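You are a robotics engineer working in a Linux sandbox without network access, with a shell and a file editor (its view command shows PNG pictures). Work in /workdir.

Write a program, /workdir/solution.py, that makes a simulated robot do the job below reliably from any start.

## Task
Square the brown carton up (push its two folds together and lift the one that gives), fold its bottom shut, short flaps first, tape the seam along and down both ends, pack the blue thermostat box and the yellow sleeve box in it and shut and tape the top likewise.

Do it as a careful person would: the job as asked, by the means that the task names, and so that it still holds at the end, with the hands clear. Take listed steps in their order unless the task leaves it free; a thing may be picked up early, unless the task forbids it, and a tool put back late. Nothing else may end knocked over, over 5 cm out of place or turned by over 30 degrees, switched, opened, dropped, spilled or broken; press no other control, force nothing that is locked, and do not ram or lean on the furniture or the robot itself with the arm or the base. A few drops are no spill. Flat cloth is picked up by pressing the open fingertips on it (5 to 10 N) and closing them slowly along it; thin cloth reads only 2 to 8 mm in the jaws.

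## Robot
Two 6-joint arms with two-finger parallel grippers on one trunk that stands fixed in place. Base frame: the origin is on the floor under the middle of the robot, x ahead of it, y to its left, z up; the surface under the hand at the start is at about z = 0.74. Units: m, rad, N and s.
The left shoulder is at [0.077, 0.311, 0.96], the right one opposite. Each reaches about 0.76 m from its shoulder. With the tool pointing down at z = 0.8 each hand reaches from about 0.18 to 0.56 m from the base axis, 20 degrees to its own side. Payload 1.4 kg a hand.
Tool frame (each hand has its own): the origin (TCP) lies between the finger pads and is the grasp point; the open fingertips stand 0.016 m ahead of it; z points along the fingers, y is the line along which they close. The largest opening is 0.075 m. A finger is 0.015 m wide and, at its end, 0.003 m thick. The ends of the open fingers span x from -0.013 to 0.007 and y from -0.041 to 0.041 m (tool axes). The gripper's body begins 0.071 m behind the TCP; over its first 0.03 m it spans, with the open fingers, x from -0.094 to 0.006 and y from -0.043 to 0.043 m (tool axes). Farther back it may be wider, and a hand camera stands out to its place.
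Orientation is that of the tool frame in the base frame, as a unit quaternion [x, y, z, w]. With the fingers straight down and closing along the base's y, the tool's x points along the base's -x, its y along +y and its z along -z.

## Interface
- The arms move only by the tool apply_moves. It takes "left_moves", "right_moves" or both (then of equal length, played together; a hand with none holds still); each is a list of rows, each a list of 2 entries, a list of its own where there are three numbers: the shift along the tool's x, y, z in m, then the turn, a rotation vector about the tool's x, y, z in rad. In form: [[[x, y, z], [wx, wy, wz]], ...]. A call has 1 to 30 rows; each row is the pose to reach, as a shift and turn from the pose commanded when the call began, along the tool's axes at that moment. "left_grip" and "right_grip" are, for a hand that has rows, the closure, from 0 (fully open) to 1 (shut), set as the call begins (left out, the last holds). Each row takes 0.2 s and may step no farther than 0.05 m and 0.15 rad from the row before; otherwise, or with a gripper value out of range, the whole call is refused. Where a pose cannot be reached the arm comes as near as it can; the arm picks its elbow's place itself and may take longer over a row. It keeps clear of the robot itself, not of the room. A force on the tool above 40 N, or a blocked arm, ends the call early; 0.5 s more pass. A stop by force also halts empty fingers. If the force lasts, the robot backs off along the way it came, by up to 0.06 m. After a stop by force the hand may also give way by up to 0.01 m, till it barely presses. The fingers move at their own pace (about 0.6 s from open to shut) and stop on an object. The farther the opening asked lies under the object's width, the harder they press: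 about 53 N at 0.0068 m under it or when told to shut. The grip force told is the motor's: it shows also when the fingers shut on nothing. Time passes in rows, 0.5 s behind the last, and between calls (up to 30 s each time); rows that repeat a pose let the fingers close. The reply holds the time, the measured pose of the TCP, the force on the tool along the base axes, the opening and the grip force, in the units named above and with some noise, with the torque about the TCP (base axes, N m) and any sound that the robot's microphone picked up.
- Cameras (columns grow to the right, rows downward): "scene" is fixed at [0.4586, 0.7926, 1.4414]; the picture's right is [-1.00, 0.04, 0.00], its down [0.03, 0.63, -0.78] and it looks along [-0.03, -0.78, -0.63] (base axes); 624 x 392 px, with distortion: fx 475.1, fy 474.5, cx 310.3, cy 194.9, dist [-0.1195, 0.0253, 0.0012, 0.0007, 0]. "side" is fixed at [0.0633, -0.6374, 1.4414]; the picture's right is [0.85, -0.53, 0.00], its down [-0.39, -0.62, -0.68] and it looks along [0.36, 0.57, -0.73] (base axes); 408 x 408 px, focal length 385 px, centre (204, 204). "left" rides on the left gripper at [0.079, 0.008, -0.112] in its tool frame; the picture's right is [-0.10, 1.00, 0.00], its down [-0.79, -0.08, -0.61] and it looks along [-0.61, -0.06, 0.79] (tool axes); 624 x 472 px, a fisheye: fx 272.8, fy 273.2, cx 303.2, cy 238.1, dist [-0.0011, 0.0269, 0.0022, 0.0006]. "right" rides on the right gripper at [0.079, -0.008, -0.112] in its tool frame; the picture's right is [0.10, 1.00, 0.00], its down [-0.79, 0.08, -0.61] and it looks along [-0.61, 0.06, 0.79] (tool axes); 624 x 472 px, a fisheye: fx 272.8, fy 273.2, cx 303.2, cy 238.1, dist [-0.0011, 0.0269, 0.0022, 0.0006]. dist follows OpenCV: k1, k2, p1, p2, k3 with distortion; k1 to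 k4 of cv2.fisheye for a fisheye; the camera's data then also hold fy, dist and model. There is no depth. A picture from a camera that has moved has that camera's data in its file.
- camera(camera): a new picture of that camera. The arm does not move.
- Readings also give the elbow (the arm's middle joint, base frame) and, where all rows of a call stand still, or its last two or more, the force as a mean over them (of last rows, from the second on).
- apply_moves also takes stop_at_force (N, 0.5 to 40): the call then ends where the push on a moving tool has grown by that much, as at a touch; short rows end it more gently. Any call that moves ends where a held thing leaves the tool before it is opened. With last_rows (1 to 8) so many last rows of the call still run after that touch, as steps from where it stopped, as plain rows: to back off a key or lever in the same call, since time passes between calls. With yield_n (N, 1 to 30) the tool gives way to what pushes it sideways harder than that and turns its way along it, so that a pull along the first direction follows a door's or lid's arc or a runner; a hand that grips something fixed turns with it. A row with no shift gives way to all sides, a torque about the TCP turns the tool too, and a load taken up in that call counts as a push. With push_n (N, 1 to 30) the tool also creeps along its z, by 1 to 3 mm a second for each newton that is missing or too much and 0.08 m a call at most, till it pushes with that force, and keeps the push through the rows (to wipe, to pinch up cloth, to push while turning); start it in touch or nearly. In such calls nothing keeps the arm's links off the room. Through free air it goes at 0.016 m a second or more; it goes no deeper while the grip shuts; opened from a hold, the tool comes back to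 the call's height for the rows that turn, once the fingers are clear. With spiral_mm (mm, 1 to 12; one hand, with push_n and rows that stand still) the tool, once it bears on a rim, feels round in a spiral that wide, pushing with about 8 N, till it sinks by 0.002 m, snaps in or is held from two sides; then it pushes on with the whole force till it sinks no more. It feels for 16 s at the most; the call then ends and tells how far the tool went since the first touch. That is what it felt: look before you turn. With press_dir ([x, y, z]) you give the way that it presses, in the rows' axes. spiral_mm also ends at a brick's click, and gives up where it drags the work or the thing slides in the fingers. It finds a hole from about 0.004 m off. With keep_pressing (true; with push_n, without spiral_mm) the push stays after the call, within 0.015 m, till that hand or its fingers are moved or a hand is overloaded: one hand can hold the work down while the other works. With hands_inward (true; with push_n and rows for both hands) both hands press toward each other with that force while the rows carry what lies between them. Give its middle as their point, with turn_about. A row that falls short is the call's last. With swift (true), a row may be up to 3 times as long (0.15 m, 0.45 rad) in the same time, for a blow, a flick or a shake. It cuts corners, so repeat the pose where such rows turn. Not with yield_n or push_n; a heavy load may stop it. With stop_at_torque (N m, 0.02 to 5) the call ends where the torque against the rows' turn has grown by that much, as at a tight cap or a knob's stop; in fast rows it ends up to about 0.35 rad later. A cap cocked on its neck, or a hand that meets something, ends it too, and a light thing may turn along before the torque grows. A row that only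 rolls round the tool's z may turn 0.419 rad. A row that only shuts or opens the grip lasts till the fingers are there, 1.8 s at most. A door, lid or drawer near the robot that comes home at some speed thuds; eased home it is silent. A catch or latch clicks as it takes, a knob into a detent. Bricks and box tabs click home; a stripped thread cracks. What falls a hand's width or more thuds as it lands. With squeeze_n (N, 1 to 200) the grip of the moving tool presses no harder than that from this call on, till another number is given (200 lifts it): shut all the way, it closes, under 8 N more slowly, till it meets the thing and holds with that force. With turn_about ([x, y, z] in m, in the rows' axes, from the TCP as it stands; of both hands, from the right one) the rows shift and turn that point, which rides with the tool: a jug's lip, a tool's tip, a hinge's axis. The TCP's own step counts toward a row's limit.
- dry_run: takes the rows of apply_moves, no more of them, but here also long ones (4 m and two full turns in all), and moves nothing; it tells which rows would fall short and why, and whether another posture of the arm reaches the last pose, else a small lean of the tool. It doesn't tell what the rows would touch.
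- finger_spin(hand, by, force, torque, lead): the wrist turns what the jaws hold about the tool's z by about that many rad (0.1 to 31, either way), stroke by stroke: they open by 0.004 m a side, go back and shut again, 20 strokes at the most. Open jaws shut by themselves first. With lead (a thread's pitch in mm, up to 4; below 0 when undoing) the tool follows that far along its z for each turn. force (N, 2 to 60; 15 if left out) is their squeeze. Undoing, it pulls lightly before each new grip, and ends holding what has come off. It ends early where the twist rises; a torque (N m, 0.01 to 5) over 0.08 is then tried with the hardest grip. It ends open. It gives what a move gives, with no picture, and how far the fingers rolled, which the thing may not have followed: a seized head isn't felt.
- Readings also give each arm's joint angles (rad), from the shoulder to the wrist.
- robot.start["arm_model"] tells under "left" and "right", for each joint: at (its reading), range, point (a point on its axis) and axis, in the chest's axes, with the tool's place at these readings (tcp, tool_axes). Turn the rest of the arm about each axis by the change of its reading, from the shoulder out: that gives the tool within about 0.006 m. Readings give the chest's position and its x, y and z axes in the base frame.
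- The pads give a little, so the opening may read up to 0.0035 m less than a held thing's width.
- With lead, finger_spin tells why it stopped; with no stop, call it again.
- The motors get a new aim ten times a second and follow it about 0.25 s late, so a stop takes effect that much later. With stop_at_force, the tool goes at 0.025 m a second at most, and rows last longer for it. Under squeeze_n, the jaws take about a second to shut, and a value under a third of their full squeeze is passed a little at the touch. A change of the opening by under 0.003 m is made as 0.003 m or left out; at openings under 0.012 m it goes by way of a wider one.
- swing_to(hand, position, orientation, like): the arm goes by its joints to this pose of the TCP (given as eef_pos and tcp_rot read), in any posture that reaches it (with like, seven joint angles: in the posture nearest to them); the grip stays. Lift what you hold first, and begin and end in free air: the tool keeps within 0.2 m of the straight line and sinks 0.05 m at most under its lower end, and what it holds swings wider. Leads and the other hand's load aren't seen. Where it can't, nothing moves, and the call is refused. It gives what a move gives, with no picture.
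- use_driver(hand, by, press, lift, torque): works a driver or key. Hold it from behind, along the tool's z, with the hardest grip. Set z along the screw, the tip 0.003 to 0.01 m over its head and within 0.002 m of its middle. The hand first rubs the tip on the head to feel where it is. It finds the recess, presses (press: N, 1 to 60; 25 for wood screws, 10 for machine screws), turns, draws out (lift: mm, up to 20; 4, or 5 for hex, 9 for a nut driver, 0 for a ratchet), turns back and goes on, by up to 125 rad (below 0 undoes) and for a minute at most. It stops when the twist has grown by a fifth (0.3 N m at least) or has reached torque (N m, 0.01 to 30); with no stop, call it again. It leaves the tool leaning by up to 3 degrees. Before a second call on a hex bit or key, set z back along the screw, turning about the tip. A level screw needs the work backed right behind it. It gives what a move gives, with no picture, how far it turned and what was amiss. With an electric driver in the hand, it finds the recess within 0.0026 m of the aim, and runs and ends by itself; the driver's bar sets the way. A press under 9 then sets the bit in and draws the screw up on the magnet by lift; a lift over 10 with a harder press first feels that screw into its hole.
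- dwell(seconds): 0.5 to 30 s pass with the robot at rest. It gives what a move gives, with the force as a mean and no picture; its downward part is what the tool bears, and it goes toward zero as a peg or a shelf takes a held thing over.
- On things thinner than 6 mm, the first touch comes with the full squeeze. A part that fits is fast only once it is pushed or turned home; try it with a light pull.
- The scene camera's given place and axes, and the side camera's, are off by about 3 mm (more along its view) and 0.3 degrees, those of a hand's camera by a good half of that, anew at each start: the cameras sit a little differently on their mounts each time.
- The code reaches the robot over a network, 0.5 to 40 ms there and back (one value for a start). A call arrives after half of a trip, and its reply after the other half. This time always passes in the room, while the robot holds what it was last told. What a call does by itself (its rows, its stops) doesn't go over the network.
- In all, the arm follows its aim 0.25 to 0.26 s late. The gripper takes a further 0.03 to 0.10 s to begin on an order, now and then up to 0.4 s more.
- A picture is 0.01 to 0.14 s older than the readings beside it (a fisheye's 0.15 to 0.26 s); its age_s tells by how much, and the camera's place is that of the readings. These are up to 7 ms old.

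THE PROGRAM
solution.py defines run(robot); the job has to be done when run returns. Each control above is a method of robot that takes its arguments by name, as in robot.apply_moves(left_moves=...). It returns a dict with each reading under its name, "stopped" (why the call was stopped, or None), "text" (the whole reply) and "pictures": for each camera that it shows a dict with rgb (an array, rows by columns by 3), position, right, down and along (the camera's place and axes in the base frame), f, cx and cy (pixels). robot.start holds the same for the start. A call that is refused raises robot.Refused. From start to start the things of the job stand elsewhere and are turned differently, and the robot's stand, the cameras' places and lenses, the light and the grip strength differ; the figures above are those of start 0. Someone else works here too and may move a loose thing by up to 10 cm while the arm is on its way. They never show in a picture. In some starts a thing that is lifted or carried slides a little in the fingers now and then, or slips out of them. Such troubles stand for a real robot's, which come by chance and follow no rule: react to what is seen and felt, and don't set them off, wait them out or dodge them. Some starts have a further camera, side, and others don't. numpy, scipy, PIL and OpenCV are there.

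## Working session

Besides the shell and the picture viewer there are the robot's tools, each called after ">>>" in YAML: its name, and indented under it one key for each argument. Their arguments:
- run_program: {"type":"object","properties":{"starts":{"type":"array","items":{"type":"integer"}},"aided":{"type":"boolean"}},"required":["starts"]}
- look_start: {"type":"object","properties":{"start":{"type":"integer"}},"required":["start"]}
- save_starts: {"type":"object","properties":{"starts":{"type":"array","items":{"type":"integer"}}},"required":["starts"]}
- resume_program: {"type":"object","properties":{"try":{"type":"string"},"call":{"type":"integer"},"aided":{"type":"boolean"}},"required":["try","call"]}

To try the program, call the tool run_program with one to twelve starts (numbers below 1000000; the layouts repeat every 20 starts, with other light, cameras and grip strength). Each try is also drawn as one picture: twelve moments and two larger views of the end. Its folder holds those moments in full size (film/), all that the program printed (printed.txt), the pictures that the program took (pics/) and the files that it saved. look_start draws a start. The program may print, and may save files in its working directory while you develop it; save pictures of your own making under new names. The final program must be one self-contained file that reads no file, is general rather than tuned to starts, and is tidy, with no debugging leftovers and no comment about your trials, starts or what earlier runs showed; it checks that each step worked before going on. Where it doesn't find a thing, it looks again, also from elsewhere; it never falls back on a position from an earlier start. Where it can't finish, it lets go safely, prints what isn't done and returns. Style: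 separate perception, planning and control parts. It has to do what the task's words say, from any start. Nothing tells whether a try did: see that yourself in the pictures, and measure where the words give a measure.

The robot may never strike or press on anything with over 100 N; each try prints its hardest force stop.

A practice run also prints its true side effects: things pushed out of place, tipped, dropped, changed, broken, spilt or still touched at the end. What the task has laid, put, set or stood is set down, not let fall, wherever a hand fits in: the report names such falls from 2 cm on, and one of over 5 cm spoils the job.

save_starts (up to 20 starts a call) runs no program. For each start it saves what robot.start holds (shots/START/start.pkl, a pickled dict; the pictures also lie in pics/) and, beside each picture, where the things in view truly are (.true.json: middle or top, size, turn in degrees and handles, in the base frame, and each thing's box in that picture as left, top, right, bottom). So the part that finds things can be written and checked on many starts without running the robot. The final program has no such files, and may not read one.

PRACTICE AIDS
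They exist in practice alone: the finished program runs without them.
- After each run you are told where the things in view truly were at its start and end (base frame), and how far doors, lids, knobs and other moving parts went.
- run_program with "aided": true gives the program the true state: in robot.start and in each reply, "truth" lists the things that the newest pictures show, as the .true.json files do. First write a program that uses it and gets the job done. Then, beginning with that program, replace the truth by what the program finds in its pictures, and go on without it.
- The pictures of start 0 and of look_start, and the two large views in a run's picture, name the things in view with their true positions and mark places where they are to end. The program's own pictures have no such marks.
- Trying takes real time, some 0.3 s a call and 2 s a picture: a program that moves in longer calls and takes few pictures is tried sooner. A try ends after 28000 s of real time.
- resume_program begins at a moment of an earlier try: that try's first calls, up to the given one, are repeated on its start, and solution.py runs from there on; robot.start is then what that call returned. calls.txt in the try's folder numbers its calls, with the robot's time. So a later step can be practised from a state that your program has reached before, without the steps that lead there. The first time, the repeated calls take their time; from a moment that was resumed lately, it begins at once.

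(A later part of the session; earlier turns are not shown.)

```bash
cd /workdir && cat src/f_cell.py src/g_steps.py
```

```text
UNKNOWN = Block(Pose([0.55, -0.2, TABLE]), [0.8, 1.4, 0.12])
RESTS = {hand: Pose([0.27, 0.47 * SIDE[hand], 1.0], rz(35 * SIDE[hand]) @ DOWN) for hand in HANDS}


class Cell:
    """The robot and what it knows of the table: moves that keep clear, looks that keep track."""

    def __init__(self, robot):
        self.body = Body(robot)
        self.eyes = Eyes(robot, self.body)
        self.things, self.alternatives, self.unknown = {}, [], [UNKNOWN]
        self.held, self.taken_from, self.homes = dict.fromkeys(HANDS), {}, {}
        self.engaged, self.lost, self.packed = set(), {}, []

    # Moving

    def obstacles(self, *ignored):
        return [block for name, thing in self.things.items() if name not in ignored
                for block in thing.solids()]

    def room(self, hand, ignored=(), opening=None, held=None, alone=False):
        body, held = self.body, held or self.held[hand]
        spheres = [hand_spheres(body.opening[hand] if opening is None else opening)]
        if held:
            spheres += [block.spheres() for block in held.but(origin=Pose()).solids()]
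        other = None if alone else (self.room(OTHER[hand], alone=True), body.q[OTHER[hand]])
        return Room(body.arms[hand], np.vstack(spheres), self.unknown + self.obstacles(*ignored), other)

    def rooms(self, *ignored, opening=0.0):
        """For planning: each arm's room without the other arm."""
        return {hand: self.room(hand, ignored, opening, alone=True) for hand in HANDS}

    def barred(self, hand, q):
        """Whether the other arm is in the way of these joint angles."""
        room = self.room(hand)
        return room.gap_to(q, *room.other) < WANTED_GAP

    def travel(self, hand, goal, grip=None):
        """Takes a hand to a pose, or to joint angles, by a clear way."""
        body = self.body
        q = body.arms[hand].reach(goal) if isinstance(goal, Pose) else goal
        if self.barred(hand, q):
            self.rest(OTHER[hand])
        room = self.room(hand, opening=None if grip is None else OPEN * (1 - grip))
        body.follow(hand, find_route(room, body.q[hand], q), grip)

    def take_up(self, stances, grip):
        """Takes the hands to their poses, first the one whose way is free."""
        arms = self.body.arms
        for hand in sorted(stances, key=lambda h: self.barred(h, arms[h].joints(stances[h]))):
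            self.travel(hand, stances[hand], grip)

    def rest(self, *hands):
        for hand in hands:
            if self.free(hand) and self.body.pose(hand).apart(RESTS[hand])[0] > 0.02:
                q = self.body.arms[hand].joints(RESTS[hand])
                self.body.follow(hand, find_route(self.room(hand), self.body.q[hand], q))

    def free(self, hand):
        return not self.held[hand] and hand not in self.engaged

    def go_to_view(self, hand, target, towards, **limits):
        """Takes the hand's camera near a place, to where it has the target in view."""
        q, places = viewpoints(self.room(hand), self.eyes.mounts[hand], np.array(target), **limits)
        cost = (np.linalg.norm(places - towards, axis=1)
                + 0.03 * np.linalg.norm(q - self.body.q[hand], axis=1))
        self.travel(hand, q[np.argmin(cost)])

    # Looking

    def view(self, hand, target, towards, **limits):
        self.go_to_view(hand, target, towards, **limits)
        return self.eyes.take(hand)

    def screen(self, pictures, name):
        """Tells the pictures what may hide the named thing."""
        blocks = self.obstacles(name)
        for hand, held in self.held.items():
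            if held:
                blocks += held.but(origin=self.body.pose(hand)).solids()
        for picture in pictures:
            picture.screens = [block.grown(0.006) for block in blocks]

    def measure(self, guesses, pictures, distance=0.14, turn=40):
        """Fits the best of some guesses at a thing, from where they are or else from wherever they
        are found near there. Returns nothing unless the pictures show it well."""
        self.screen(pictures, guesses[0].name)
        fits = [Fit(guess, guess.doubts, pictures) for guess in guesses]
        if max(fit.quality for fit in fits) < 0.8:
            fits += [Fit(search(guess, pictures, distance, turn)[0], guess.doubts, pictures)
                     for guess in guesses]
        fit = max(fits, key=lambda f: f.match.sum() * f.quality)
        log_fit(fit) #dev
        vague = max(fit.errors["x"], fit.errors["y"], 0.002 * fit.errors["yaw"]) > 0.006
        return None if vague or fit.quality < 0.55 else fit.thing

    def expect(self, carton, *others):
        """Notes what the carton is about to become. The next look also tries what it was."""
        self.alternatives = [self.things["carton"], *others]
        self.things["carton"] = carton

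    def look(self, name, hands=HANDS):
        """Brings a thing up to date. If need be, the hands go where they see it better."""
        guesses = [self.things[name]] + [t for t in self.alternatives if t.name == name]
        found = self.measure(guesses, self.eyes.take("scene", *hands))
        self.things[name] = found or self.seek(guesses, hands)
        self.alternatives = [t for t in self.alternatives if t.name != name]
        return self.things[name]

    def seek(self, guesses, hands=HANDS, distance=0.14, turn=40):
        """Looks for a thing from several sides until it is found."""
        middle = np.mean([block.pose.p for block in guesses[0].blocks()], axis=0)
        pictures = []
        for round_, azimuth in enumerate((100, 160, 60)):
            for hand in list(filter(self.free, hands)) or filter(self.free, HANDS):
                place = middle + 0.3 * heading(SIDE[hand] * azimuth, -50)
                with suppress(Trouble):
                    pictures += self.view(hand, middle, place, far=0.5)
            found = self.measure(guesses, pictures + self.eyes.take(*self.eyes.fixed),
                                 distance * (1 + round_), min(turn * (1 + round_ / 2), 180))
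            if found:
                return found
            hands = HANDS
        raise Trouble(f"the {guesses[0].name} is not to be seen")

    def approach(self, name, plan, grip, hands=None):
        """Takes the hands near a thing and looks at it from there, over again until it is where it
        was expected. plan(thing) gives the hands' stances and the details of what they are to do.
        Returns the thing and these details."""
        stances, details = plan(self.things[name])
        for _ in range(4):
            expected = self.things[name]
            self.take_up(stances, grip)
            thing = self.look(name, hands or tuple(stances))
            stances, details = plan(thing)
            if thing.moved_from(expected) < 0.02:
                self.take_up({hand: stance for hand, stance in stances.items()
                              if not self.body.pose(hand).near(stance, 0.03, 16)}, grip)
                return thing, details
        raise Trouble(f"the {name} does not stay in its place")


def from_first(ways):
    """A plan whose stances are the first poses of the hands' ways."""
    return {hand: way[0] for hand, way in ways.items()}, ways


# ---------------------------------------------------------------------------------------------
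# The job: getting ready
# ---------------------------------------------------------------------------------------------

BOXES = {"yellow sleeve box": "yellow", "blue thermostat box": "blue"}
FLAT = Carton(lying=True, wall=2.0)


def survey(cell):
    """Finds the carton and the leaflet from the fixed cameras, with the arms aside if need be."""
    for attempt in range(3):
        pictures = cell.eyes.take(*cell.eyes.fixed, *HANDS[:2 * attempt])
        carton, scores = search(FLAT, pictures, turn=60)
        if scores.max() > 0.7:
            break
        if attempt == 0:
            cell.rest(*HANDS)
        else:
            cell.travel("right", Pose([0.3, -0.3, 1.05], ry(-25) @ DOWN))
    else:
        raise Trouble("the carton is not to be seen")
    cell.things["carton"] = carton
    find_leaflet(cell, pictures)


def find_leaflet(cell, pictures):
    cell.screen(pictures, "leaflet")
    leaflet, scores = search(Leaflet(), pictures, turn=45)
    if scores.max() > 0.55:
        cell.things["leaflet"] = leaflet
        log("leaflet", leaflet.x, leaflet.y, leaflet.yaw, scores) #dev


def calibrate(cell):
    """Learns how each arm truly stands, by looking at the flat carton in several postures."""
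    body, eyes, doubts = cell.body, cell.eyes, Thing.doubts
    for hand in ("right", "left"):
        cell.rest(OTHER[hand])
        pictures = eyes.take(*eyes.fixed)
        carton = cell.measure([cell.things["carton"]], pictures)
        if hand == "right" or (carton and carton.moved_from(cell.things["carton"]) > 0.015):
            cell.things["carton"], doubts = carton or cell.things["carton"], Thing.doubts
        carton = cell.things["carton"]
        postures, _ = viewpoints(cell.room(hand), eyes.mounts[hand], carton.pose.p,
                                 far=0.45 if hand == "left" else 0.36, steepness=32)
        for q in spread_out(postures, body.q[hand], 5):
            cell.travel(hand, q)
            pictures += eyes.take(hand)
            pictures[-1].doubt = (0.0012, 0.2)
        pictures += eyes.take("scene")
        cell.screen(pictures, "carton")
        fit = Calibration(hand, carton, doubts, pictures)
        log_fit(fit); log("cal", hand, fit.arm.offsets / DEG, (fit.arm.base - IDEAL[hand].base) * 1e3, fit.arm.mount_error * [1e3, 1e3, 1e3, 1, 1, 1]) #dev
        if fit.quality < 0.7 or (fit.match < 0.4 * fit.seen - 5).any():
            raise Trouble("the pictures of the carton do not agree")
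        body.arms[hand], cell.things["carton"] = fit.arm, fit.thing
        doubts = {"x": 0.0005, "y": 0.0005, "yaw": 0.15}


def find_things(cell):
    """Finds the boxes and the tape gun. The calibrated cameras look where the fixed ones point."""
    cell.rest("right")
    pictures = cell.view("left", [0.46, 0.05, TABLE], [0.33, 0.15, 1.1], near=0.33, far=0.45)
    pictures += cell.view("right", [0.44, -0.6, TABLE], [0.33, -0.55, 1.05], near=0.3, far=0.42)
    pictures += cell.eyes.take(*cell.eyes.fixed)
    find_leaflet(cell, pictures)
    wanted = [(Box(name=name, colour=colour), 90) for name, colour in BOXES.items()]
    for thing, turn in wanted + [(Gun(), 180)]:
        cell.screen(pictures, thing.name)
        thing = search(thing, pictures, turn=turn)[0]
        hand = "left" if thing.y > -0.2 else "right"
        cell.things[thing.name] = (cell.measure([thing], pictures)
                                   or cell.seek([thing], (hand,), 0.4, turn))
    cell.unknown = []


# Taking and putting

def tip_at(point, R):
    """The tool's pose with its fingertips at a point."""
    return Pose(point - R @ FINGERTIP, R)


def pressing(point, R, force):
    return Press(tip_at(point, R), force, point)


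def hover(pose, height=0.035):
    """The pose from which a grasp is reached, and by which it is left."""
    return pose.backed(0.035).raised(height)


def grasp_ease(rooms, hand, pose):
    return ease(rooms, {hand: [pose, hover(pose, 0.01)]})


def close_on(cell, hand, name, grasp):
    """Shuts the hand on a thing, at this pose in the thing's frame. Returns whether it has it."""
    body, thing = cell.body, cell.things[name]
    body.grip([hand], 1, thing.squeeze, rows=7)
    if abs(body.opening[hand] - thing.thickness) > 0.006:
        body.grip([hand], 0.1)
        return False
    held = cell.held[hand] = cell.things.pop(name).but(origin=Pose()).at(grasp.inv())
    body.carried[hand] = [(held.weight, held.base @ held.centre)]
    cell.taken_from[hand] = thing.base
    cell.homes.setdefault(name, thing.base)
    return True


def take(cell, hand, name, plan):
    """Grasps a box or the gun. plan(thing) gives the tool's pose in the thing's frame, and the
    details of where the thing is to go, which are returned."""
    def stance(thing):
        grasp, details = plan(thing)
        return {hand: hover(thing.base @ grasp)}, (grasp, details)

    thing, (grasp, details) = cell.approach(name, stance, grip=0)
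    pose = thing.base @ grasp
    cell.body.move(step=0.018, rest=2, warily=True, **{hand: [hover(pose, 0.005), pose]})
    if not close_on(cell, hand, name, grasp):
        cell.body.move(rest=2, **{hand: [hover(pose, 0.005), hover(pose)]})
        cell.alternatives += thing.fallen()
        raise Trouble(f"the {name} is not between the fingers")
    return details


def lift(cell, hand, height):
    pose = cell.taken_from[hand].raised(height) @ cell.held[hand].base.inv()
    cell.body.move(step=0.012, rest=1, **{hand: [pose]})


def holds(cell, hand):
    return abs(cell.body.opening[hand] - cell.held[hand].thickness) < 0.01


def feel_and_look(cell, hand):
    """Checks that the hand still holds its thing, and measures how it sits in the fingers."""
    held, (picture,) = cell.held[hand], cell.eyes.take(hand)
    if not holds(cell, hand):
        raise Trouble(f"the {held.name} has slipped out of the fingers")
    tool = cell.body.arms[hand].tool(picture.joints)
    picture.doubt = (0.001, 0.15)
    fit = Fit(held.but(origin=tool), held.play, [picture], (40, 24, 12, 6, 4))
    log_fit(fit) #dev
    if fit.quality > 0.5:
        cell.held[hand] = fit.thing.but(origin=Pose())
    return cell.held[hand]


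def let_go(cell, hand, closure=0.0):
    """Opens the hand; its thing is then taken to lie under it."""
    body, held = cell.body, cell.held[hand]
    thing = held.but(origin=Thing.origin).at(body.pose(hand) @ held.base)
    cell.things[held.name] = thing.but(z=0.0, pitch=0.0, roll=0.0)
    cell.held[hand], body.carried[hand] = None, []
    body.grip([hand], closure)
    return cell.things[held.name]


def set_down(cell, hand, place):
    """Lowers the thing in the hand from just above a place, and lets go."""
    body = cell.body
    pose = place @ feel_and_look(cell, hand).base.inv()
    body.move(step=0.008, rest=2, **{hand: [pose.raised(0.012), pose]})
    body.carried[hand] = []
    body.move(step=0.006, **{hand: [pose]})
    name = let_go(cell, hand).name
    body.move(step=0.02, rest=2, **{hand: [hover(pose, 0.005), hover(pose)]})
    cell.look(name, (hand,))


def put(cell, hand, place):
    cell.travel(hand, place.raised(0.035) @ cell.held[hand].base.inv())
    set_down(cell, hand, place)


# Moving loose things about

SLOTS = [(x, 0.205, yaw) for x in (0.335, 0.495) for yaw in (0, 180)]
HANDOVERS = [(x, y, yaw + turn) for x, y, yaw, turn in product(
    (0.42, 0.36, 0.48), (0.0, -0.04), (0, 30, 60, -30), (0, 180))]


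def plan_move(cell, hand, thing, spots):
    """A grasp and a place, at one of the spots (x, y, yaw), with which this hand can move it."""
    rooms = cell.rooms(thing.name, opening=OPEN)
    spots = sorted(spots, key=lambda spot: abs(spot[0] - thing.x) > 0.09)
    bulk = thing.base.inv() @ np.vstack([block.spheres()[:, :3] for block in thing.solids()])
    clear = [place for place in (on_table(*spot) for spot in spots) if not any(
        block.distance(place @ bulk).min() < 0.03 for block in cell.obstacles(thing.name))]

    def ratings(grasp):
        return [min(grasp_ease(rooms, hand, place @ grasp), 0.015) for place in clear]

    def rate(grasp):
        rating = grasp_ease(rooms, hand, thing.base @ grasp)
        return min(rating, max(ratings(grasp), default=-1)) if rating > 0 else rating

    grasp = choose(thing.grasps(), rate, f"move the {thing.name}", 0.015, 0.006)
    return grasp, clear[np.argmax(ratings(grasp))]


def move_thing(cell, hand, name, spots):
    place = take(cell, hand, name, lambda thing: plan_move(cell, hand, thing, spots))
    lift(cell, hand, 0.035)
    put(cell, hand, place)


def plan_laying_flat(cell, hand, thing):
    """A grasp, and the poses that tip a thing over a long edge."""
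    rooms = cell.rooms(thing.name, opening=OPEN)

    def way(grasp, y):
        edge = Pose(Y * y)
        poses = [thing.base @ edge @ Pose(0.002 * Z, rx(-np.sign(y) * angle)) @ edge.inv() @ grasp
                 for angle in (0, 16, 32, 48)]
        return poses + [poses[-1].backed(0.05)]

    options = ((grasp, way(grasp, y)) for grasp in thing.grasps() for y in thing.tipping_edges())
    return choose(options, lambda o: ease(rooms, {hand: o[1]}), f"lay the {thing.name} flat", 0.012)


def lay_flat(cell, hand, name):
    way = take(cell, hand, name, lambda thing: plan_laying_flat(cell, hand, thing))
    cell.body.move(step=0.008, turn=4, rest=2, **{hand: way[:-1]})
    cell.alternatives += let_go(cell, hand).fallen()
    cell.body.move(step=0.008, rest=2, **{hand: [way[-1], way[-1].raised(0.03)]})
    cell.look(name, (hand,))


def rake(cell, name):
    """Draws a thing that is too far away to be grasped nearer, with a fingertip behind it."""
    def ways(block, hand, dip):
        middle = np.array([*block.pose.p[:2], TABLE])
        out = unit(middle - [0.25, np.clip(middle[1] + 0.15, -0.4, 0), TABLE])
        edge = np.min(block.half / (np.abs(out @ block.pose.R) + 1e-9))
        R = frame(cos(dip) * out - sin(dip) * Z, -out)
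        stages = ((0, 0.07), (0.03, 0.06), (0.03, 0.02), (-0.06, 0.02), (-0.055, 0.07))
        return {hand: [tip_at(middle + out * (edge + d) + Z * z, R) for d, z in stages]}

    def plan(thing):
        rooms, block = cell.rooms(name), thing.solids()[-1]
        options = [ways(block, hand, dip) for dip in (65, 55, 48, 42) for hand in HANDS]
        return from_first(choose(options, lambda o: ease(rooms, o), f"reach the {name}", 0.012))

    chosen = cell.approach(name, plan, grip=1)[1]
    cell.body.move(step=0.012, rest=2, **chosen)
    cell.look(name, tuple(chosen))


def possible(plan, *arguments):
    with suppress(Trouble):
        plan(*arguments)
        return True
    return False


def advance(cell, things, *goals):
    """Does the best that can be done to bring one of the things nearer to where it is wanted. Each
    goal is a hand with the spots where it may put a thing."""
    for (hand, spots), thing in product(goals, things):
        if thing.on_side and possible(plan_laying_flat, cell, hand, thing):
            return lay_flat(cell, hand, thing.name)
        if not thing.on_side and possible(plan_move, cell, hand, thing, spots):
            return move_thing(cell, hand, thing.name, spots)
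    return rake(cell, max(things, key=lambda thing: thing.x).name)


def in_slot(box):
    return abs(wrap(box.yaw, 180)) < 12 and any(np.hypot(box.x - x, box.y - y) < 0.02
                                                for x, y, _ in SLOTS)


def clear_the_table(cell):
    """Lines the boxes up on the left, out of the way. The right hand passes on a far one."""
    for _ in range(8):
        boxes = [cell.things[name] for name in BOXES if name in cell.things]
        waiting = sorted((box for box in boxes if not in_slot(box)), key=lambda box: -box.y)
        if not waiting:
            return
        advance(cell, waiting, ("left", SLOTS), ("right", HANDOVERS))
        cell.rest("right")
    raise Trouble("the boxes do not stay where they are put")
```

```bash
cd /workdir && dev/lg 084_start20 3-5 | cut -c1-220 | tail -50
```

```text
== step 3 clear_the_table at call 40 t=78 real=70
 [41] t=82 l [.272 .47 1.002] e[2 -1 2] .3d F[-3 -3 -1] w0.075
choose move the tape gun .015
 [42] t=86 r [.437 -.625 .836] e[0 -0 1] .5d F[-6 5 -0] w0.075
# [44] fit8 tape g q=.99 sc11/11 ri77/78 x=.498 y=-.580 yaw=24 sd2.4 err [-1 2 0] yaw .1 tilt 0 handle [-0 2 0]
choose move the tape gun .015
 [45] t=90 r [.445 -.623 .767] e[-2 -2 1] .5d F[-3 2 1] w0.075
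 [46] t=92 r [.446 -.623 .768] e[-1 -2 1] .2d F[1 -2 1] w0.022
 [47] t=94 r [.447 -.622 .802] e[-7 -1 -6] 2.2d F[1 -0 -6] w0.022
 [48] t=98 r [.308 -.503 .801] e[-6 9 -4] 2.7d F[4 -2 -5] w0.022
# [49] fit9 tape g q=.98 ri45/46 x=-.058 y=.017 z=.044 yaw=-180 pitch=-14 roll=-180 sd1.5 err [-1 -1 1] yaw .5 tilt 1 handle [-1 -2 0]
 [50] t=100 r [.308 -.501 .77] e[-5 7 -3] 2.3d F[2 -2 -4] w0.022
 [51] t=102 r [.308 -.501 .769] e[2 -1 0] .5d F[-2 1 2] w0.022
 [52] t=104 r [.308 -.501 .769] e[2 -1 0] .4d F[-1 0 0] w0.075
 [53] t=106 r [.302 -.49 .835] e[-1 1 -3] .2d F[-0 -1 -3] w0.075
# [55] fit10 tape g q=.99 sc14/15 ri73/73 x=.341 y=-.561 yaw=-75 sd2.3 err [-2 -1 0] yaw .3 tilt 0 handle [-2 -0 0]
GUN [.343, -.56, .769] -75.0 0 True believed [.341, -.561, -74.721, 0]
== step 4 slide_into_place at call 55 t=106 real=102
choose turn the tape gun over .035
 [56] t=108 r [.286 -.429 .833] e[-1 -1 -1] .6d F[4 -2 0] w0.075
# [58] fit11 tape g q=.99 sc20/21 ri50/50 x=.340 y=-.562 yaw=-75 sd2.6 err [-3 -2 0] yaw .1 tilt 0 handle [-2 -1 0]
choose turn the tape gun over .035
 [59] t=111 r [.291 -.446 .769] e[-1 0 -0] .3d F[-2 3 2] w0.075
 [60] t=114 r [.292 -.446 .769] e[-0 -0 -1] .3d F[-2 1 0] w0.022
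 [61] t=115 r [.291 -.445 .768] e[-0 0 -1] .2d F[-2 -0 2] w0.022
 [62] t=118 r [.285 -.44 .898] e[-7 5 -5] 2.1d F[1 -0 -5] w0.022
T [63] flip [.388, -.127, .742] -91.0 0 
[.332, -.54, .839] [[.294, -.467, .887]] 31
 [64] t=121 r [.284 -.439 .988] e[-7 6 -6] 2.7d F[-0 0 -6] w0.022
T [65] flip [.388, -.127, .742] -91.0 0 
[.318, -.494, .883] [[.29, -.457, .967]] 63
 [66] t=124 r [.312 -.543 1.01] e[-8 8 -7] 3.0d F[-5 3 -6] w0.022
T [67] flip [.388, -.127, .742] -91.0 0 
[.342, -.592, .901] [[.316, -.561, .987]] 67
 [68] t=128 r [.352 -.685 .992] e[-4 2 -1] 1.1d F[-5 6 -4] w0.022
T [69] flip [.388, -.127, .742] -91.0 0 
[.384, -.736, .886] [[.357, -.703, .971]] 65
 [70] t=131 r [.369 -.741 .905] e[-0 -6 2] 1.7d F[0 -4 0] w0.022
T [71] flip [.388, -.127, .742] -91.0 0 
[.402, -.808, .807] [[.373, -.764, .886]] 58
 [72] t=134 r [.375 -.761 .786] e[5 -27 19] 7.5d F[-2 -5 6] w0.022
T [73] flip [.388, -.127, .742] -91.0 0 
[.414, -.862, .719] [[.381, -.794, .776]] 38
 [74] t=136 r [.37 -.737 .772] e[1 -1 2] 1.0d F[-1 1 1] w0.075
 TEXT ['heard: thud']
```

View /workdir/runs/084_start20/film.png

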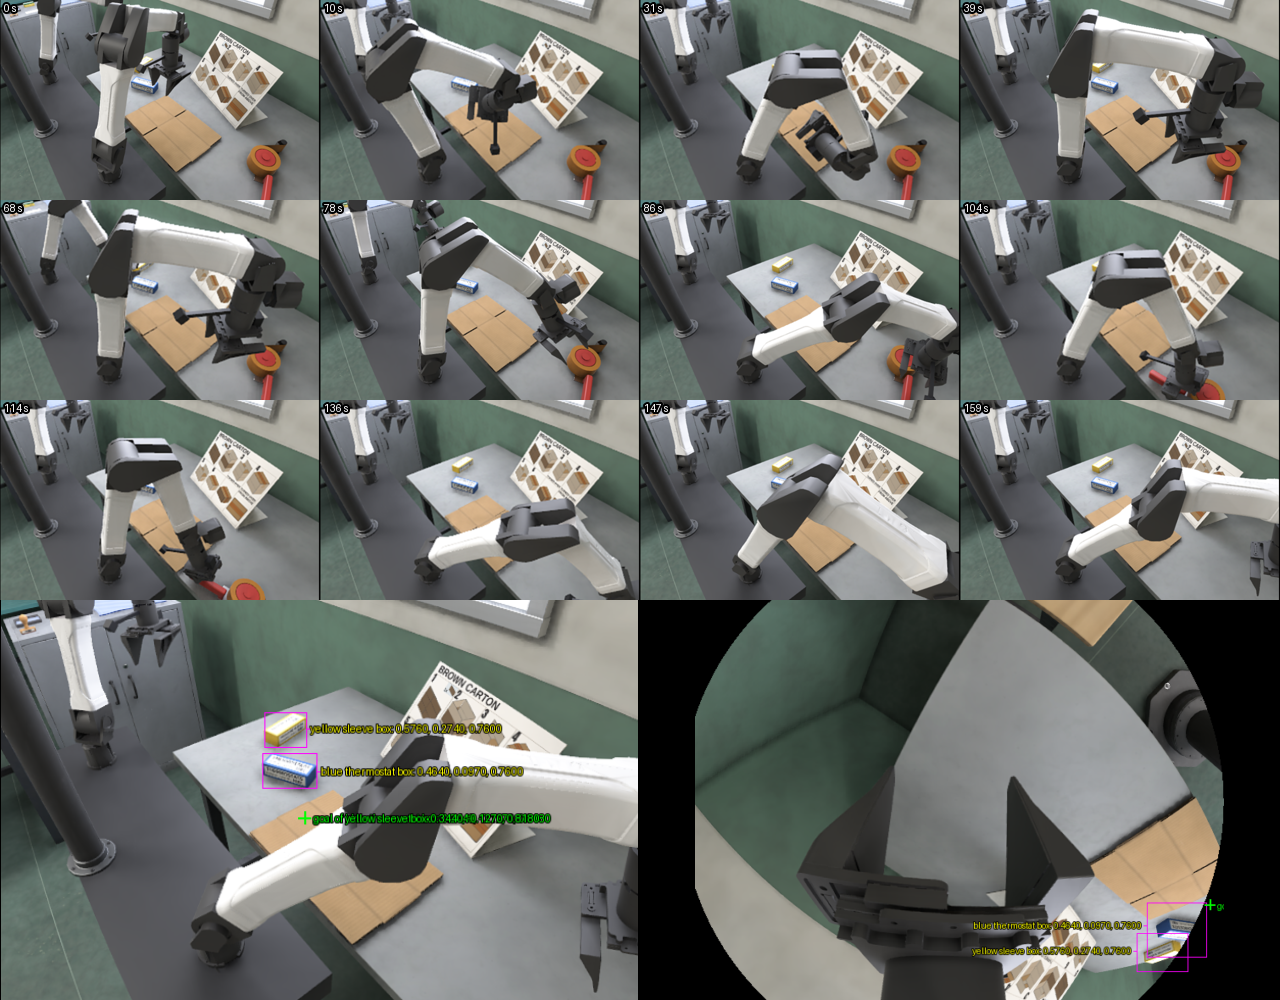

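```bash
cd /workdir && cat src/b_things.py src/e_control.py
```

```text
# ---------------------------------------------------------------------------------------------
# The things of the job, as sets of blocks with a few named measures
# ---------------------------------------------------------------------------------------------

class Thing:
    """Something on the table or, with the tool's pose as its origin, in a hand.

    Its measures are attributes; but() gives a changed copy. blocks() are the parts that have its
    colour, solids() all that an arm could run into. 'doubts' tells which measures may have changed
    since it was last seen, and by about how much; 'play' tells the same while it is in a hand.
    """

    origin = Pose(Z * TABLE)
    x = y = z = yaw = pitch = roll = 0.0
    doubts = {"x": 0.02, "y": 0.02, "yaw": 8}

    def __init__(self, **measures):
        self.__dict__.update(measures)

    def but(self, **measures):
        return type(self)(**{**self.__dict__, **measures})

    @property
    def base(self):
        turn = rz(self.yaw) @ ry(self.pitch) @ rx(self.roll)
        return self.origin @ Pose([self.x, self.y, self.z], turn)

    def at(self, pose):
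        """A copy with its base at this pose."""
        local = self.origin.inv() @ pose
        angles = Rotation.from_matrix(local.R).as_euler("ZYX", degrees=True)
        return self.but(**dict(zip(("x", "y", "z", "yaw", "pitch", "roll"), [*local.p, *angles])))

    def moved_from(self, other):
        """How far it lies from another estimate; a degree counts as 2 mm."""
        distance, angle = self.base.apart(other.base)
        return distance + 0.002 * angle

    def fallen(self):
        """The ways in which it may lie after a fall."""
        return [self]

    def solids(self):
        return self.blocks()

    def probes(self):
        """Points in its base frame, and whether they show its colour (1) or not (-1)."""
        blocks = self.blocks()
        areas = np.array([np.sort(block.half)[1:].prod() for block in blocks])
        rng = np.random.default_rng(0)
        points = [block.pose @ (block.half * 0.95 * np.sin(rng.uniform(-1.6, 1.6, (count, 3))))
                  for block, count in zip(blocks, np.ceil(70 * areas / areas.sum()).astype(int))]
        points = self.base.inv() @ np.vstack(points)
        return points, np.ones(len(points))


BOX_SIZE = np.array([0.135, 0.054, 0.04])


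class Box(Thing):
    """One of the boxes to pack, with x along it."""

    on_side = False
    squeeze, weight, centre = 24, 2.0, Z * BOX_SIZE[2] / 2
    play = {"x": 0.012, "y": 0.002, "z": 0.008, "yaw": 2, "pitch": 10}

    @property
    def size(self):
        return BOX_SIZE[[0, 2, 1]] if self.on_side else BOX_SIZE

    @property
    def thickness(self):
        return self.size[1]

    def fallen(self):
        return [self.but(on_side=False), self.but(on_side=True)]

    def blocks(self):
        return [Block(self.base @ Pose(Z * self.size[2] / 2), self.size)]

    def grasps(self, tilts=(0, -15, 15, -30, 30, -45, -55), shifts=(0, -0.025, 0.025)):
        """The tool's poses across it, the plainest first."""
        styles = sorted(product((0, 180), tilts, shifts),
                        key=lambda style: abs(style[1]) + 1300 * abs(style[2]))
        return [Pose(R=rz(turn)) @ Pose([shift, 0, self.size[2] - 0.011], ry(tilt) @ DOWN)
                for turn, tilt, shift in styles]

    def tipping_edges(self):
        """The y of the edges over which it can be laid flat."""
        return self.thickness / 2, -self.thickness / 2


HANDLE, HANDLE_SIZE = np.array([-0.0888, -0.017, 0.029]), np.array([0.13, 0.0215, 0.032])
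ROLL = np.array([0.0353, 0.0093, 0.029])
ROLLER = np.array([0.1415, -0.05, 0.029])
HUB_RADIUS = 0.0365


class Gun(Thing):
    """The tape gun, with x from the handle to the nose. It is known by its red. It lies on its side
    plate unless a fall has left it 'rolled' onto an edge or onto its other side."""

    name, colour, rolled = "tape gun", "red", 0
    squeeze, weight, centre = 200, 5.0, np.array([0.018, 0, 0.029])
    play = {"x": 0.008, "y": 0.002, "z": 0.005, "yaw": 2, "pitch": 8, "roll": 2}
    HEIGHTS_AND_PITCHES = {0: (0.029, 0), 180: (0.029, 0), 90: (0.0456, -6.6), -90: (0.0496, -21)}

    @property
    def on_side(self):
        return abs(self.rolled) == 90

    @property
    def thickness(self):
        return HANDLE_SIZE[2 if self.on_side else 1]

    @property
    def pose(self):
        height, pitch = self.HEIGHTS_AND_PITCHES[self.rolled]
        return self.base @ Pose(Z * height, ry(pitch) @ rx(self.rolled)) @ Pose(-Z * ROLL[2])

    def fallen(self):
        return [self.but(rolled=rolled) for rolled in self.HEIGHTS_AND_PITCHES]

    def blocks(self):
        pose, across = self.pose, 2 * HUB_RADIUS * 0.987
        hub = [Block(pose @ Pose(ROLL + Z * 0.023, rz(turn)), [across, across * 0.199, 0.001])
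               for turn in np.arange(0, 180, 22.5) if self.rolled != 180]
        return hub + [Block(pose @ Pose(HANDLE), HANDLE_SIZE - 0.004 * (1 - axis))
                      for axis in (X, Y, Z)]

    def solids(self):
        pose = self.pose
        roll = [Block(pose @ Pose(ROLL, rz(turn)), [0.107, 0.044, 0.058])
                for turn in (0, 45, 90, 135)]
        return roll + [Block(pose @ Pose([0.113, -0.037, 0.029]), [0.081, 0.05, 0.058]),
                       Block(pose @ Pose(HANDLE), HANDLE_SIZE)]

    def grasp(self, dip, camera=-1, along=-0.064, depth=0.003):
        """The tool's pose across the handle, with its camera toward the nose (1) or away (-1)."""
        handle = self.base.inv() @ self.pose @ Pose([along, *HANDLE[1:]], rx(-self.rolled))
        return handle @ Pose(-Z * depth, frame(heading(0, dip), camera * X))

    def grasps(self):
        return ([self.grasp(dip, camera) for dip in (76, 62, 90) for camera in (-1, 1)]
                + [self.grasp(52), self.grasp(42), self.grasp(105, 1, -0.07)]
                + [self.grasp(120, 1, -0.08), self.grasp(132, 1, -0.095)])

    def tipping_edges(self):
        return [np.sign(self.rolled) * ROLL[2]]


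class Leaflet(Thing):
    """The instruction board, leaning back from its foot. It is known by its brown drawings."""

    name, colour = "leaflet", "card"
    DRAWINGS = ((0.152, 0.195, 0.07, 0.05), (0.05, 0.195, 0.08, 0.03), (-0.15, 0.242, 0.06, 0.025),
                (0.057, 0.087, 0.06, 0.02), (-0.043, 0.075, 0.075, 0.05),
                (-0.145, 0.067, 0.085, 0.062))
    BLANKS = [(0, y, z) for y in np.linspace(-0.19, 0.19, 9) for z in (0.015, 0.14, 0.285)]

    @property
    def board(self):
        return self.base @ Pose(R=ry(28))

    def blocks(self):
        return [Block(self.board @ Pose([0, y, z]), [0.001, width, height])
                for y, z, width, height in self.DRAWINGS]

    def solids(self):
        return [Block(self.board @ Pose([0.01, 0, 0.152]), [0.024, 0.42, 0.304]),
                Block(self.base @ Pose([0.135, 0, 0.07]), [0.12, 0.42, 0.14])]

    def probes(self):
        points, signs = super().probes()
        blanks = self.base.inv() @ self.board @ self.BLANKS
        return np.vstack([points, blanks]), np.concatenate([signs, -np.ones(len(blanks))])


LENGTH, WIDTH, HEIGHT, FLAP, CARD = 0.21, 0.15, 0.101, 0.075, 0.0036
FLAPS = ("near", "left", "far", "right")


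class Carton(Thing):
    """The tube of four walls with its flaps.

    Its own frame has x across, y along the seam and z along the tube, toward the four flaps that
    are being worked on. These are named as seen from the robot and bent inward by so many degrees;
    'under' is the bend of the four at the other end. 'wall' is 90 when it is square. It lies with
    its z toward the robot, or stands.
    """

    lying, wall, under, sway = False, 90.0, 0.0, 0.0
    near = left = far = right = 0.0
    name, colour = "carton", "card"

    @property
    def upright(self):
        return self.under > 45 and not self.lying

    @property
    def doubts(self):
        loose = {name: 8 for name in FLAPS if getattr(self, name) < 90}
        doubts = dict(Thing.doubts) if self.lying else {**Thing.doubts, **loose}
        if self.under < 45 and not self.lying:
            doubts["sway"] = 3
        if self.under < 45 and self.wall > 5 and loose:
            doubts["wall"] = 11
        return doubts

    @property
    def pose(self):
        if self.lying:
            return self.base @ Pose(Z * (CARD + WIDTH * sin(self.wall) / 2), ry(-90))
        below = FLAP if self.under < 45 else CARD / 2
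        return self.base @ Pose(Z * below, ry(self.sway)) @ Pose(Z * HEIGHT / 2)

    @property
    def rim(self):
        """The frame at the middle of the long flaps' hinges."""
        return self.pose @ Pose(Z * HEIGHT / 2)

    def walls(self):
        """For each wall its length and its frame: x outward, y along it."""
        h, s = WIDTH * sin(self.wall) / 2, WIDTH * cos(self.wall) / 2
        walls = {"near": (LENGTH, (-h, s), 180), "far": (LENGTH, (h, -s), 0),
                 "left": (WIDTH, (0, LENGTH / 2), self.wall),
                 "right": (WIDTH, (0, -LENGTH / 2), self.wall + 180)}
        pose = self.pose
        return {name: (length, pose @ Pose([*at, 0], rz(turn)) @ Pose(X * CARD / 2))
                for name, (length, at, turn) in walls.items()}

    def hinge(self, name):
        """The frame on a flap's hinge: x outward, z along the unbent flap."""
        length, wall = self.walls()[name]
        return wall @ Pose(Z * (HEIGHT / 2 - CARD * (length == WIDTH)))

    def flap(self, name, bend):
        """The same frame, turned with the flap."""
        return self.hinge(name) @ Pose(R=ry(-bend))

    def sheared(self, wall, fixed):
        """A copy with another wall angle, in which the named wall has stayed in its place."""
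        other = self.but(wall=wall)
        shift = self.walls()[fixed][1].p - other.walls()[fixed][1].p
        return other.but(x=self.x + shift[0], y=self.y + shift[1])

    def sprung(self):
        """A copy in which folded flaps have sprung back."""
        return self.but(**{name: min(getattr(self, name), 48.0) for name in FLAPS})

    def blocks(self):
        blocks = []
        for name, (length, wall) in self.walls().items():
            half = HEIGHT / 2 - CARD * (length == WIDTH)
            blocks.append(Block(wall, [CARD, length, 2 * half]))
            for end, bend in ((np.eye(3), getattr(self, name)), (rx(180), self.under)):
                hinge = wall @ Pose(end[:, 2] * half, end @ ry(-bend))
                blocks.append(Block(hinge @ Pose(Z * FLAP / 2), [CARD, length - 0.005, FLAP]))
        return blocks

    def hull(self):
        """One block round it."""
        pose = self.pose
        corners = pose.inv() @ np.vstack([block.corners() for block in self.blocks()])
        low, high = corners.min(axis=0), corners.max(axis=0)
        return Block(pose @ Pose((low + high) / 2), high - low)


# ---------------------------------------------------------------------------------------------
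# Control
# ---------------------------------------------------------------------------------------------

class Stopped(Trouble):
    """A move ended early."""


class Press(Pose):
    """A pose in which the hand exerts a force at a point."""

    def __init__(self, pose, force, point):
        super().__init__(pose.p, pose.R)
        self.loads = [(np.array(force, float), np.array(point, float))]


class Body:
    """Both arms. Poses that go in and out are true ones; 'aims' are what the robot is told, which
    allow for the arms' errors and for how far their soft joints yield to loads."""

    def __init__(self, robot):
        self.robot, self.arms = robot, dict(IDEAL)
        self._read(robot.start)
        self.aims = dict(self.readings)
        self.closure = {hand: 1 - self.opening[hand] / OPEN for hand in HANDS}
        self.carried = {hand: [] for hand in HANDS}
        self.adrift, self.heard = set(), ""

    def _read(self, reply):
        self.readings = {hand: Pose(reply[hand + "_eef_pos"],
                                    Rotation.from_quat(reply[hand + "_tcp_rot"]).as_matrix())
                         for hand in HANDS}
        self.q = {hand: np.delete(reply[hand + "_joint angles"], 2) for hand in HANDS}
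        self.opening = {hand: reply[hand + "_gripper_width"] for hand in HANDS}

    def pose(self, hand):
        return self.arms[hand].tool(self.q[hand])

    def lag(self, hand):
        """Distance and angle by which a hand is held back from its aim."""
        return self.aims[hand].apart(self.readings[hand])

    def spheres(self, hand):
        return self.arms[hand].spheres(self.q[hand], hand_spheres(self.opening[hand]))

    def aim(self, hand, pose):
        arm = self.arms[hand]
        q = arm.reach(pose)
        weights = [(weight * Z, pose @ point) for weight, point in self.carried[hand]]
        q = (q + arm.torques(q, getattr(pose, "loads", [])) * (1 / MOTOR_STIFFNESS + arm.give)
             + arm.torques(q, weights) * (1 / CARRYING_STIFFNESS + arm.give))
        return IDEAL[hand].tool(np.clip(q, JOINT_LOW + 0.005, JOINT_HIGH - 0.005))

    def move(self, step=0.03, turn=7.0, rest=0, grip=None, warily=False, **ways):
        """Moves one hand or both, in step with each other, through the poses given under their
        names; each row is at most 'step' and 'turn' long. 'rest' rows let the arms settle."""
        ways = {hand: [self.aim(hand, pose) for pose in way] for hand, way in ways.items()}
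        options = {"stop_at_force": 25} if warily else {}
        for _ in range(4):
            ways = self._play(self._rows(ways, step, turn, rest), grip, **options)
            if not any(ways.values()):
                return
        raise Stopped("a move stops again and again")

    def _rows(self, ways, step, turn, rest):
        rows, last = {hand: [] for hand in ways}, {hand: self.aims[hand] for hand in ways}
        for k in range(max(map(len, ways.values()))):
            goals = {hand: way[min(k, len(way) - 1)] for hand, way in ways.items()}
            lengths = np.array([last[hand].apart(goals[hand]) for hand in ways]) / [step, turn]
            shares = np.linspace(0, 1, int(lengths.max()) + 2)[1:]
            for hand in ways:
                rows[hand] += [last[hand].toward(goals[hand], share) for share in shares]
            last = goals
        return {hand: rows[hand] + [last[hand]] * rest for hand in ways}

    def grip(self, hands, closure, squeeze=200, rows=4):
        """Sets the closure, from 0 (open) to 1 (shut), with the hands held still."""
        self._play({hand: [self.aims[hand]] * rows for hand in hands}, closure, squeeze_n=squeeze)

    def relax(self, hand):
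        """Stops a hand from straining against what it holds."""
        self.move(rest=1, **{hand: [self.pose(hand)]})

    def _play(self, rows, closure, **options):
        """Returns the rows that are left after a stop that does no harm."""
        for first in range(0, len(next(iter(rows.values()))), 30):
            order = dict(options)
            for hand, poses in rows.items():
                steps = [self.aims[hand].inv() @ pose for pose in poses[first:first + 30]]
                order[hand + "_moves"] = [[s.p.tolist(), to_rotvec(s.R).tolist()] for s in steps]
                if closure is not None:
                    order[hand + "_grip"] = self.closure[hand] = float(closure)
            try:
                reply = self.robot.apply_moves(**order)
            except self.robot.Refused as refusal:
                raise Trouble(f"a move was refused: {refusal}") from refusal
            self._read(reply)
            self.heard += "".join(line for line in reply["text"].splitlines() if "heard" in line)
            self.aims.update({hand: poses[:first + 30][-1] for hand, poses in rows.items()})
            log_move(self, rows, reply) #dev
            if reply["stopped"] or "out of reach" in reply["text"]:
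                self.aims.update({hand: self.readings[hand] for hand in rows})
                self.adrift.update(rows)
                return self._after_stop(reply, {hand: poses[first:] for hand, poses in rows.items()})
        return {}

    def _after_stop(self, reply, rows):
        """It does no harm if a row falls just short, or if something that merely touched open
        jaws leaves them."""
        brushed = re.search(r"row (\d+) \((\w+) hand\): the held", reply["stopped"] or "")
        short = re.search(r"row (\d+).*short by ([\d.]+) m and ([\d.]+) rad", reply["text"])
        if brushed and self.closure[brushed[2]] < 1:
            return {hand: poses[int(brushed[1]) - 1:] for hand, poses in rows.items()}
        if short and not reply["stopped"] and float(short[2]) < 0.012 and float(short[3]) < 0.15:
            done = int(short[1])
            if all(poses[done - 1].near(poses[-1], 0.001, 0.1) for poses in rows.values()):
                return {}
            return {hand: poses[done:] for hand, poses in rows.items()}
        raise Stopped(f"a move stopped: {reply['stopped'] or 'out of reach'}")

    def follow(self, hand, knots, grip=None, rest=3):
        """Runs through a joint-space route in free air."""
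        count = int(np.abs(np.diff(knots, axis=0)).max(axis=1).sum() / 0.1) + 2
        way = [self.arms[hand].tool(q) for q in sample_routes(knots[None], count)[0][1:]]
        self.move(step=0.045, turn=8.3, rest=rest, grip=grip, **{hand: way})
        if hand in self.adrift and not self.carried[hand]:
            self.aims[hand] = self.readings[hand]
            self.adrift.discard(hand)


def camera_pose(data):
    return Pose(data["position"], frame(data["along"], data["right"]))


class Eyes:
    """Takes pictures and knows where their cameras are."""

    def __init__(self, robot, body):
        self.robot, self.body = robot, body
        pictures = robot.start["pictures"]
        self.mounts = {hand: body.readings[hand].inv() @ camera_pose(pictures[hand])
                       for hand in HANDS}
        self.fixed = [name for name in pictures if name not in HANDS]

    def take(self, *names):
        return [self.develop(name, self.robot.camera(camera=name)["pictures"][name])
                for name in names]

    def develop(self, name, data):
        body = self.body
        spheres = [np.concatenate(part)
                   for part in zip(*[body.spheres(hand) for hand in HANDS if hand != name])]
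        if name not in HANDS:
            return Picture(name, data, camera_pose(data), (0.003, 0.3), spheres)
        arm, mount = body.arms[name], self.mounts[name]
        q = IDEAL[name].joints(camera_pose(data) @ mount.inv())
        doubt = (0.005, 3.0) if arm is IDEAL[name] else (0.002, 0.4)
        picture = Picture(name, data, arm.camera(q, mount), doubt, spheres)
        picture.hide_gripper(arm.tool(q), body.opening[name])
        picture.joints, picture.mount = q, mount
        return picture
```

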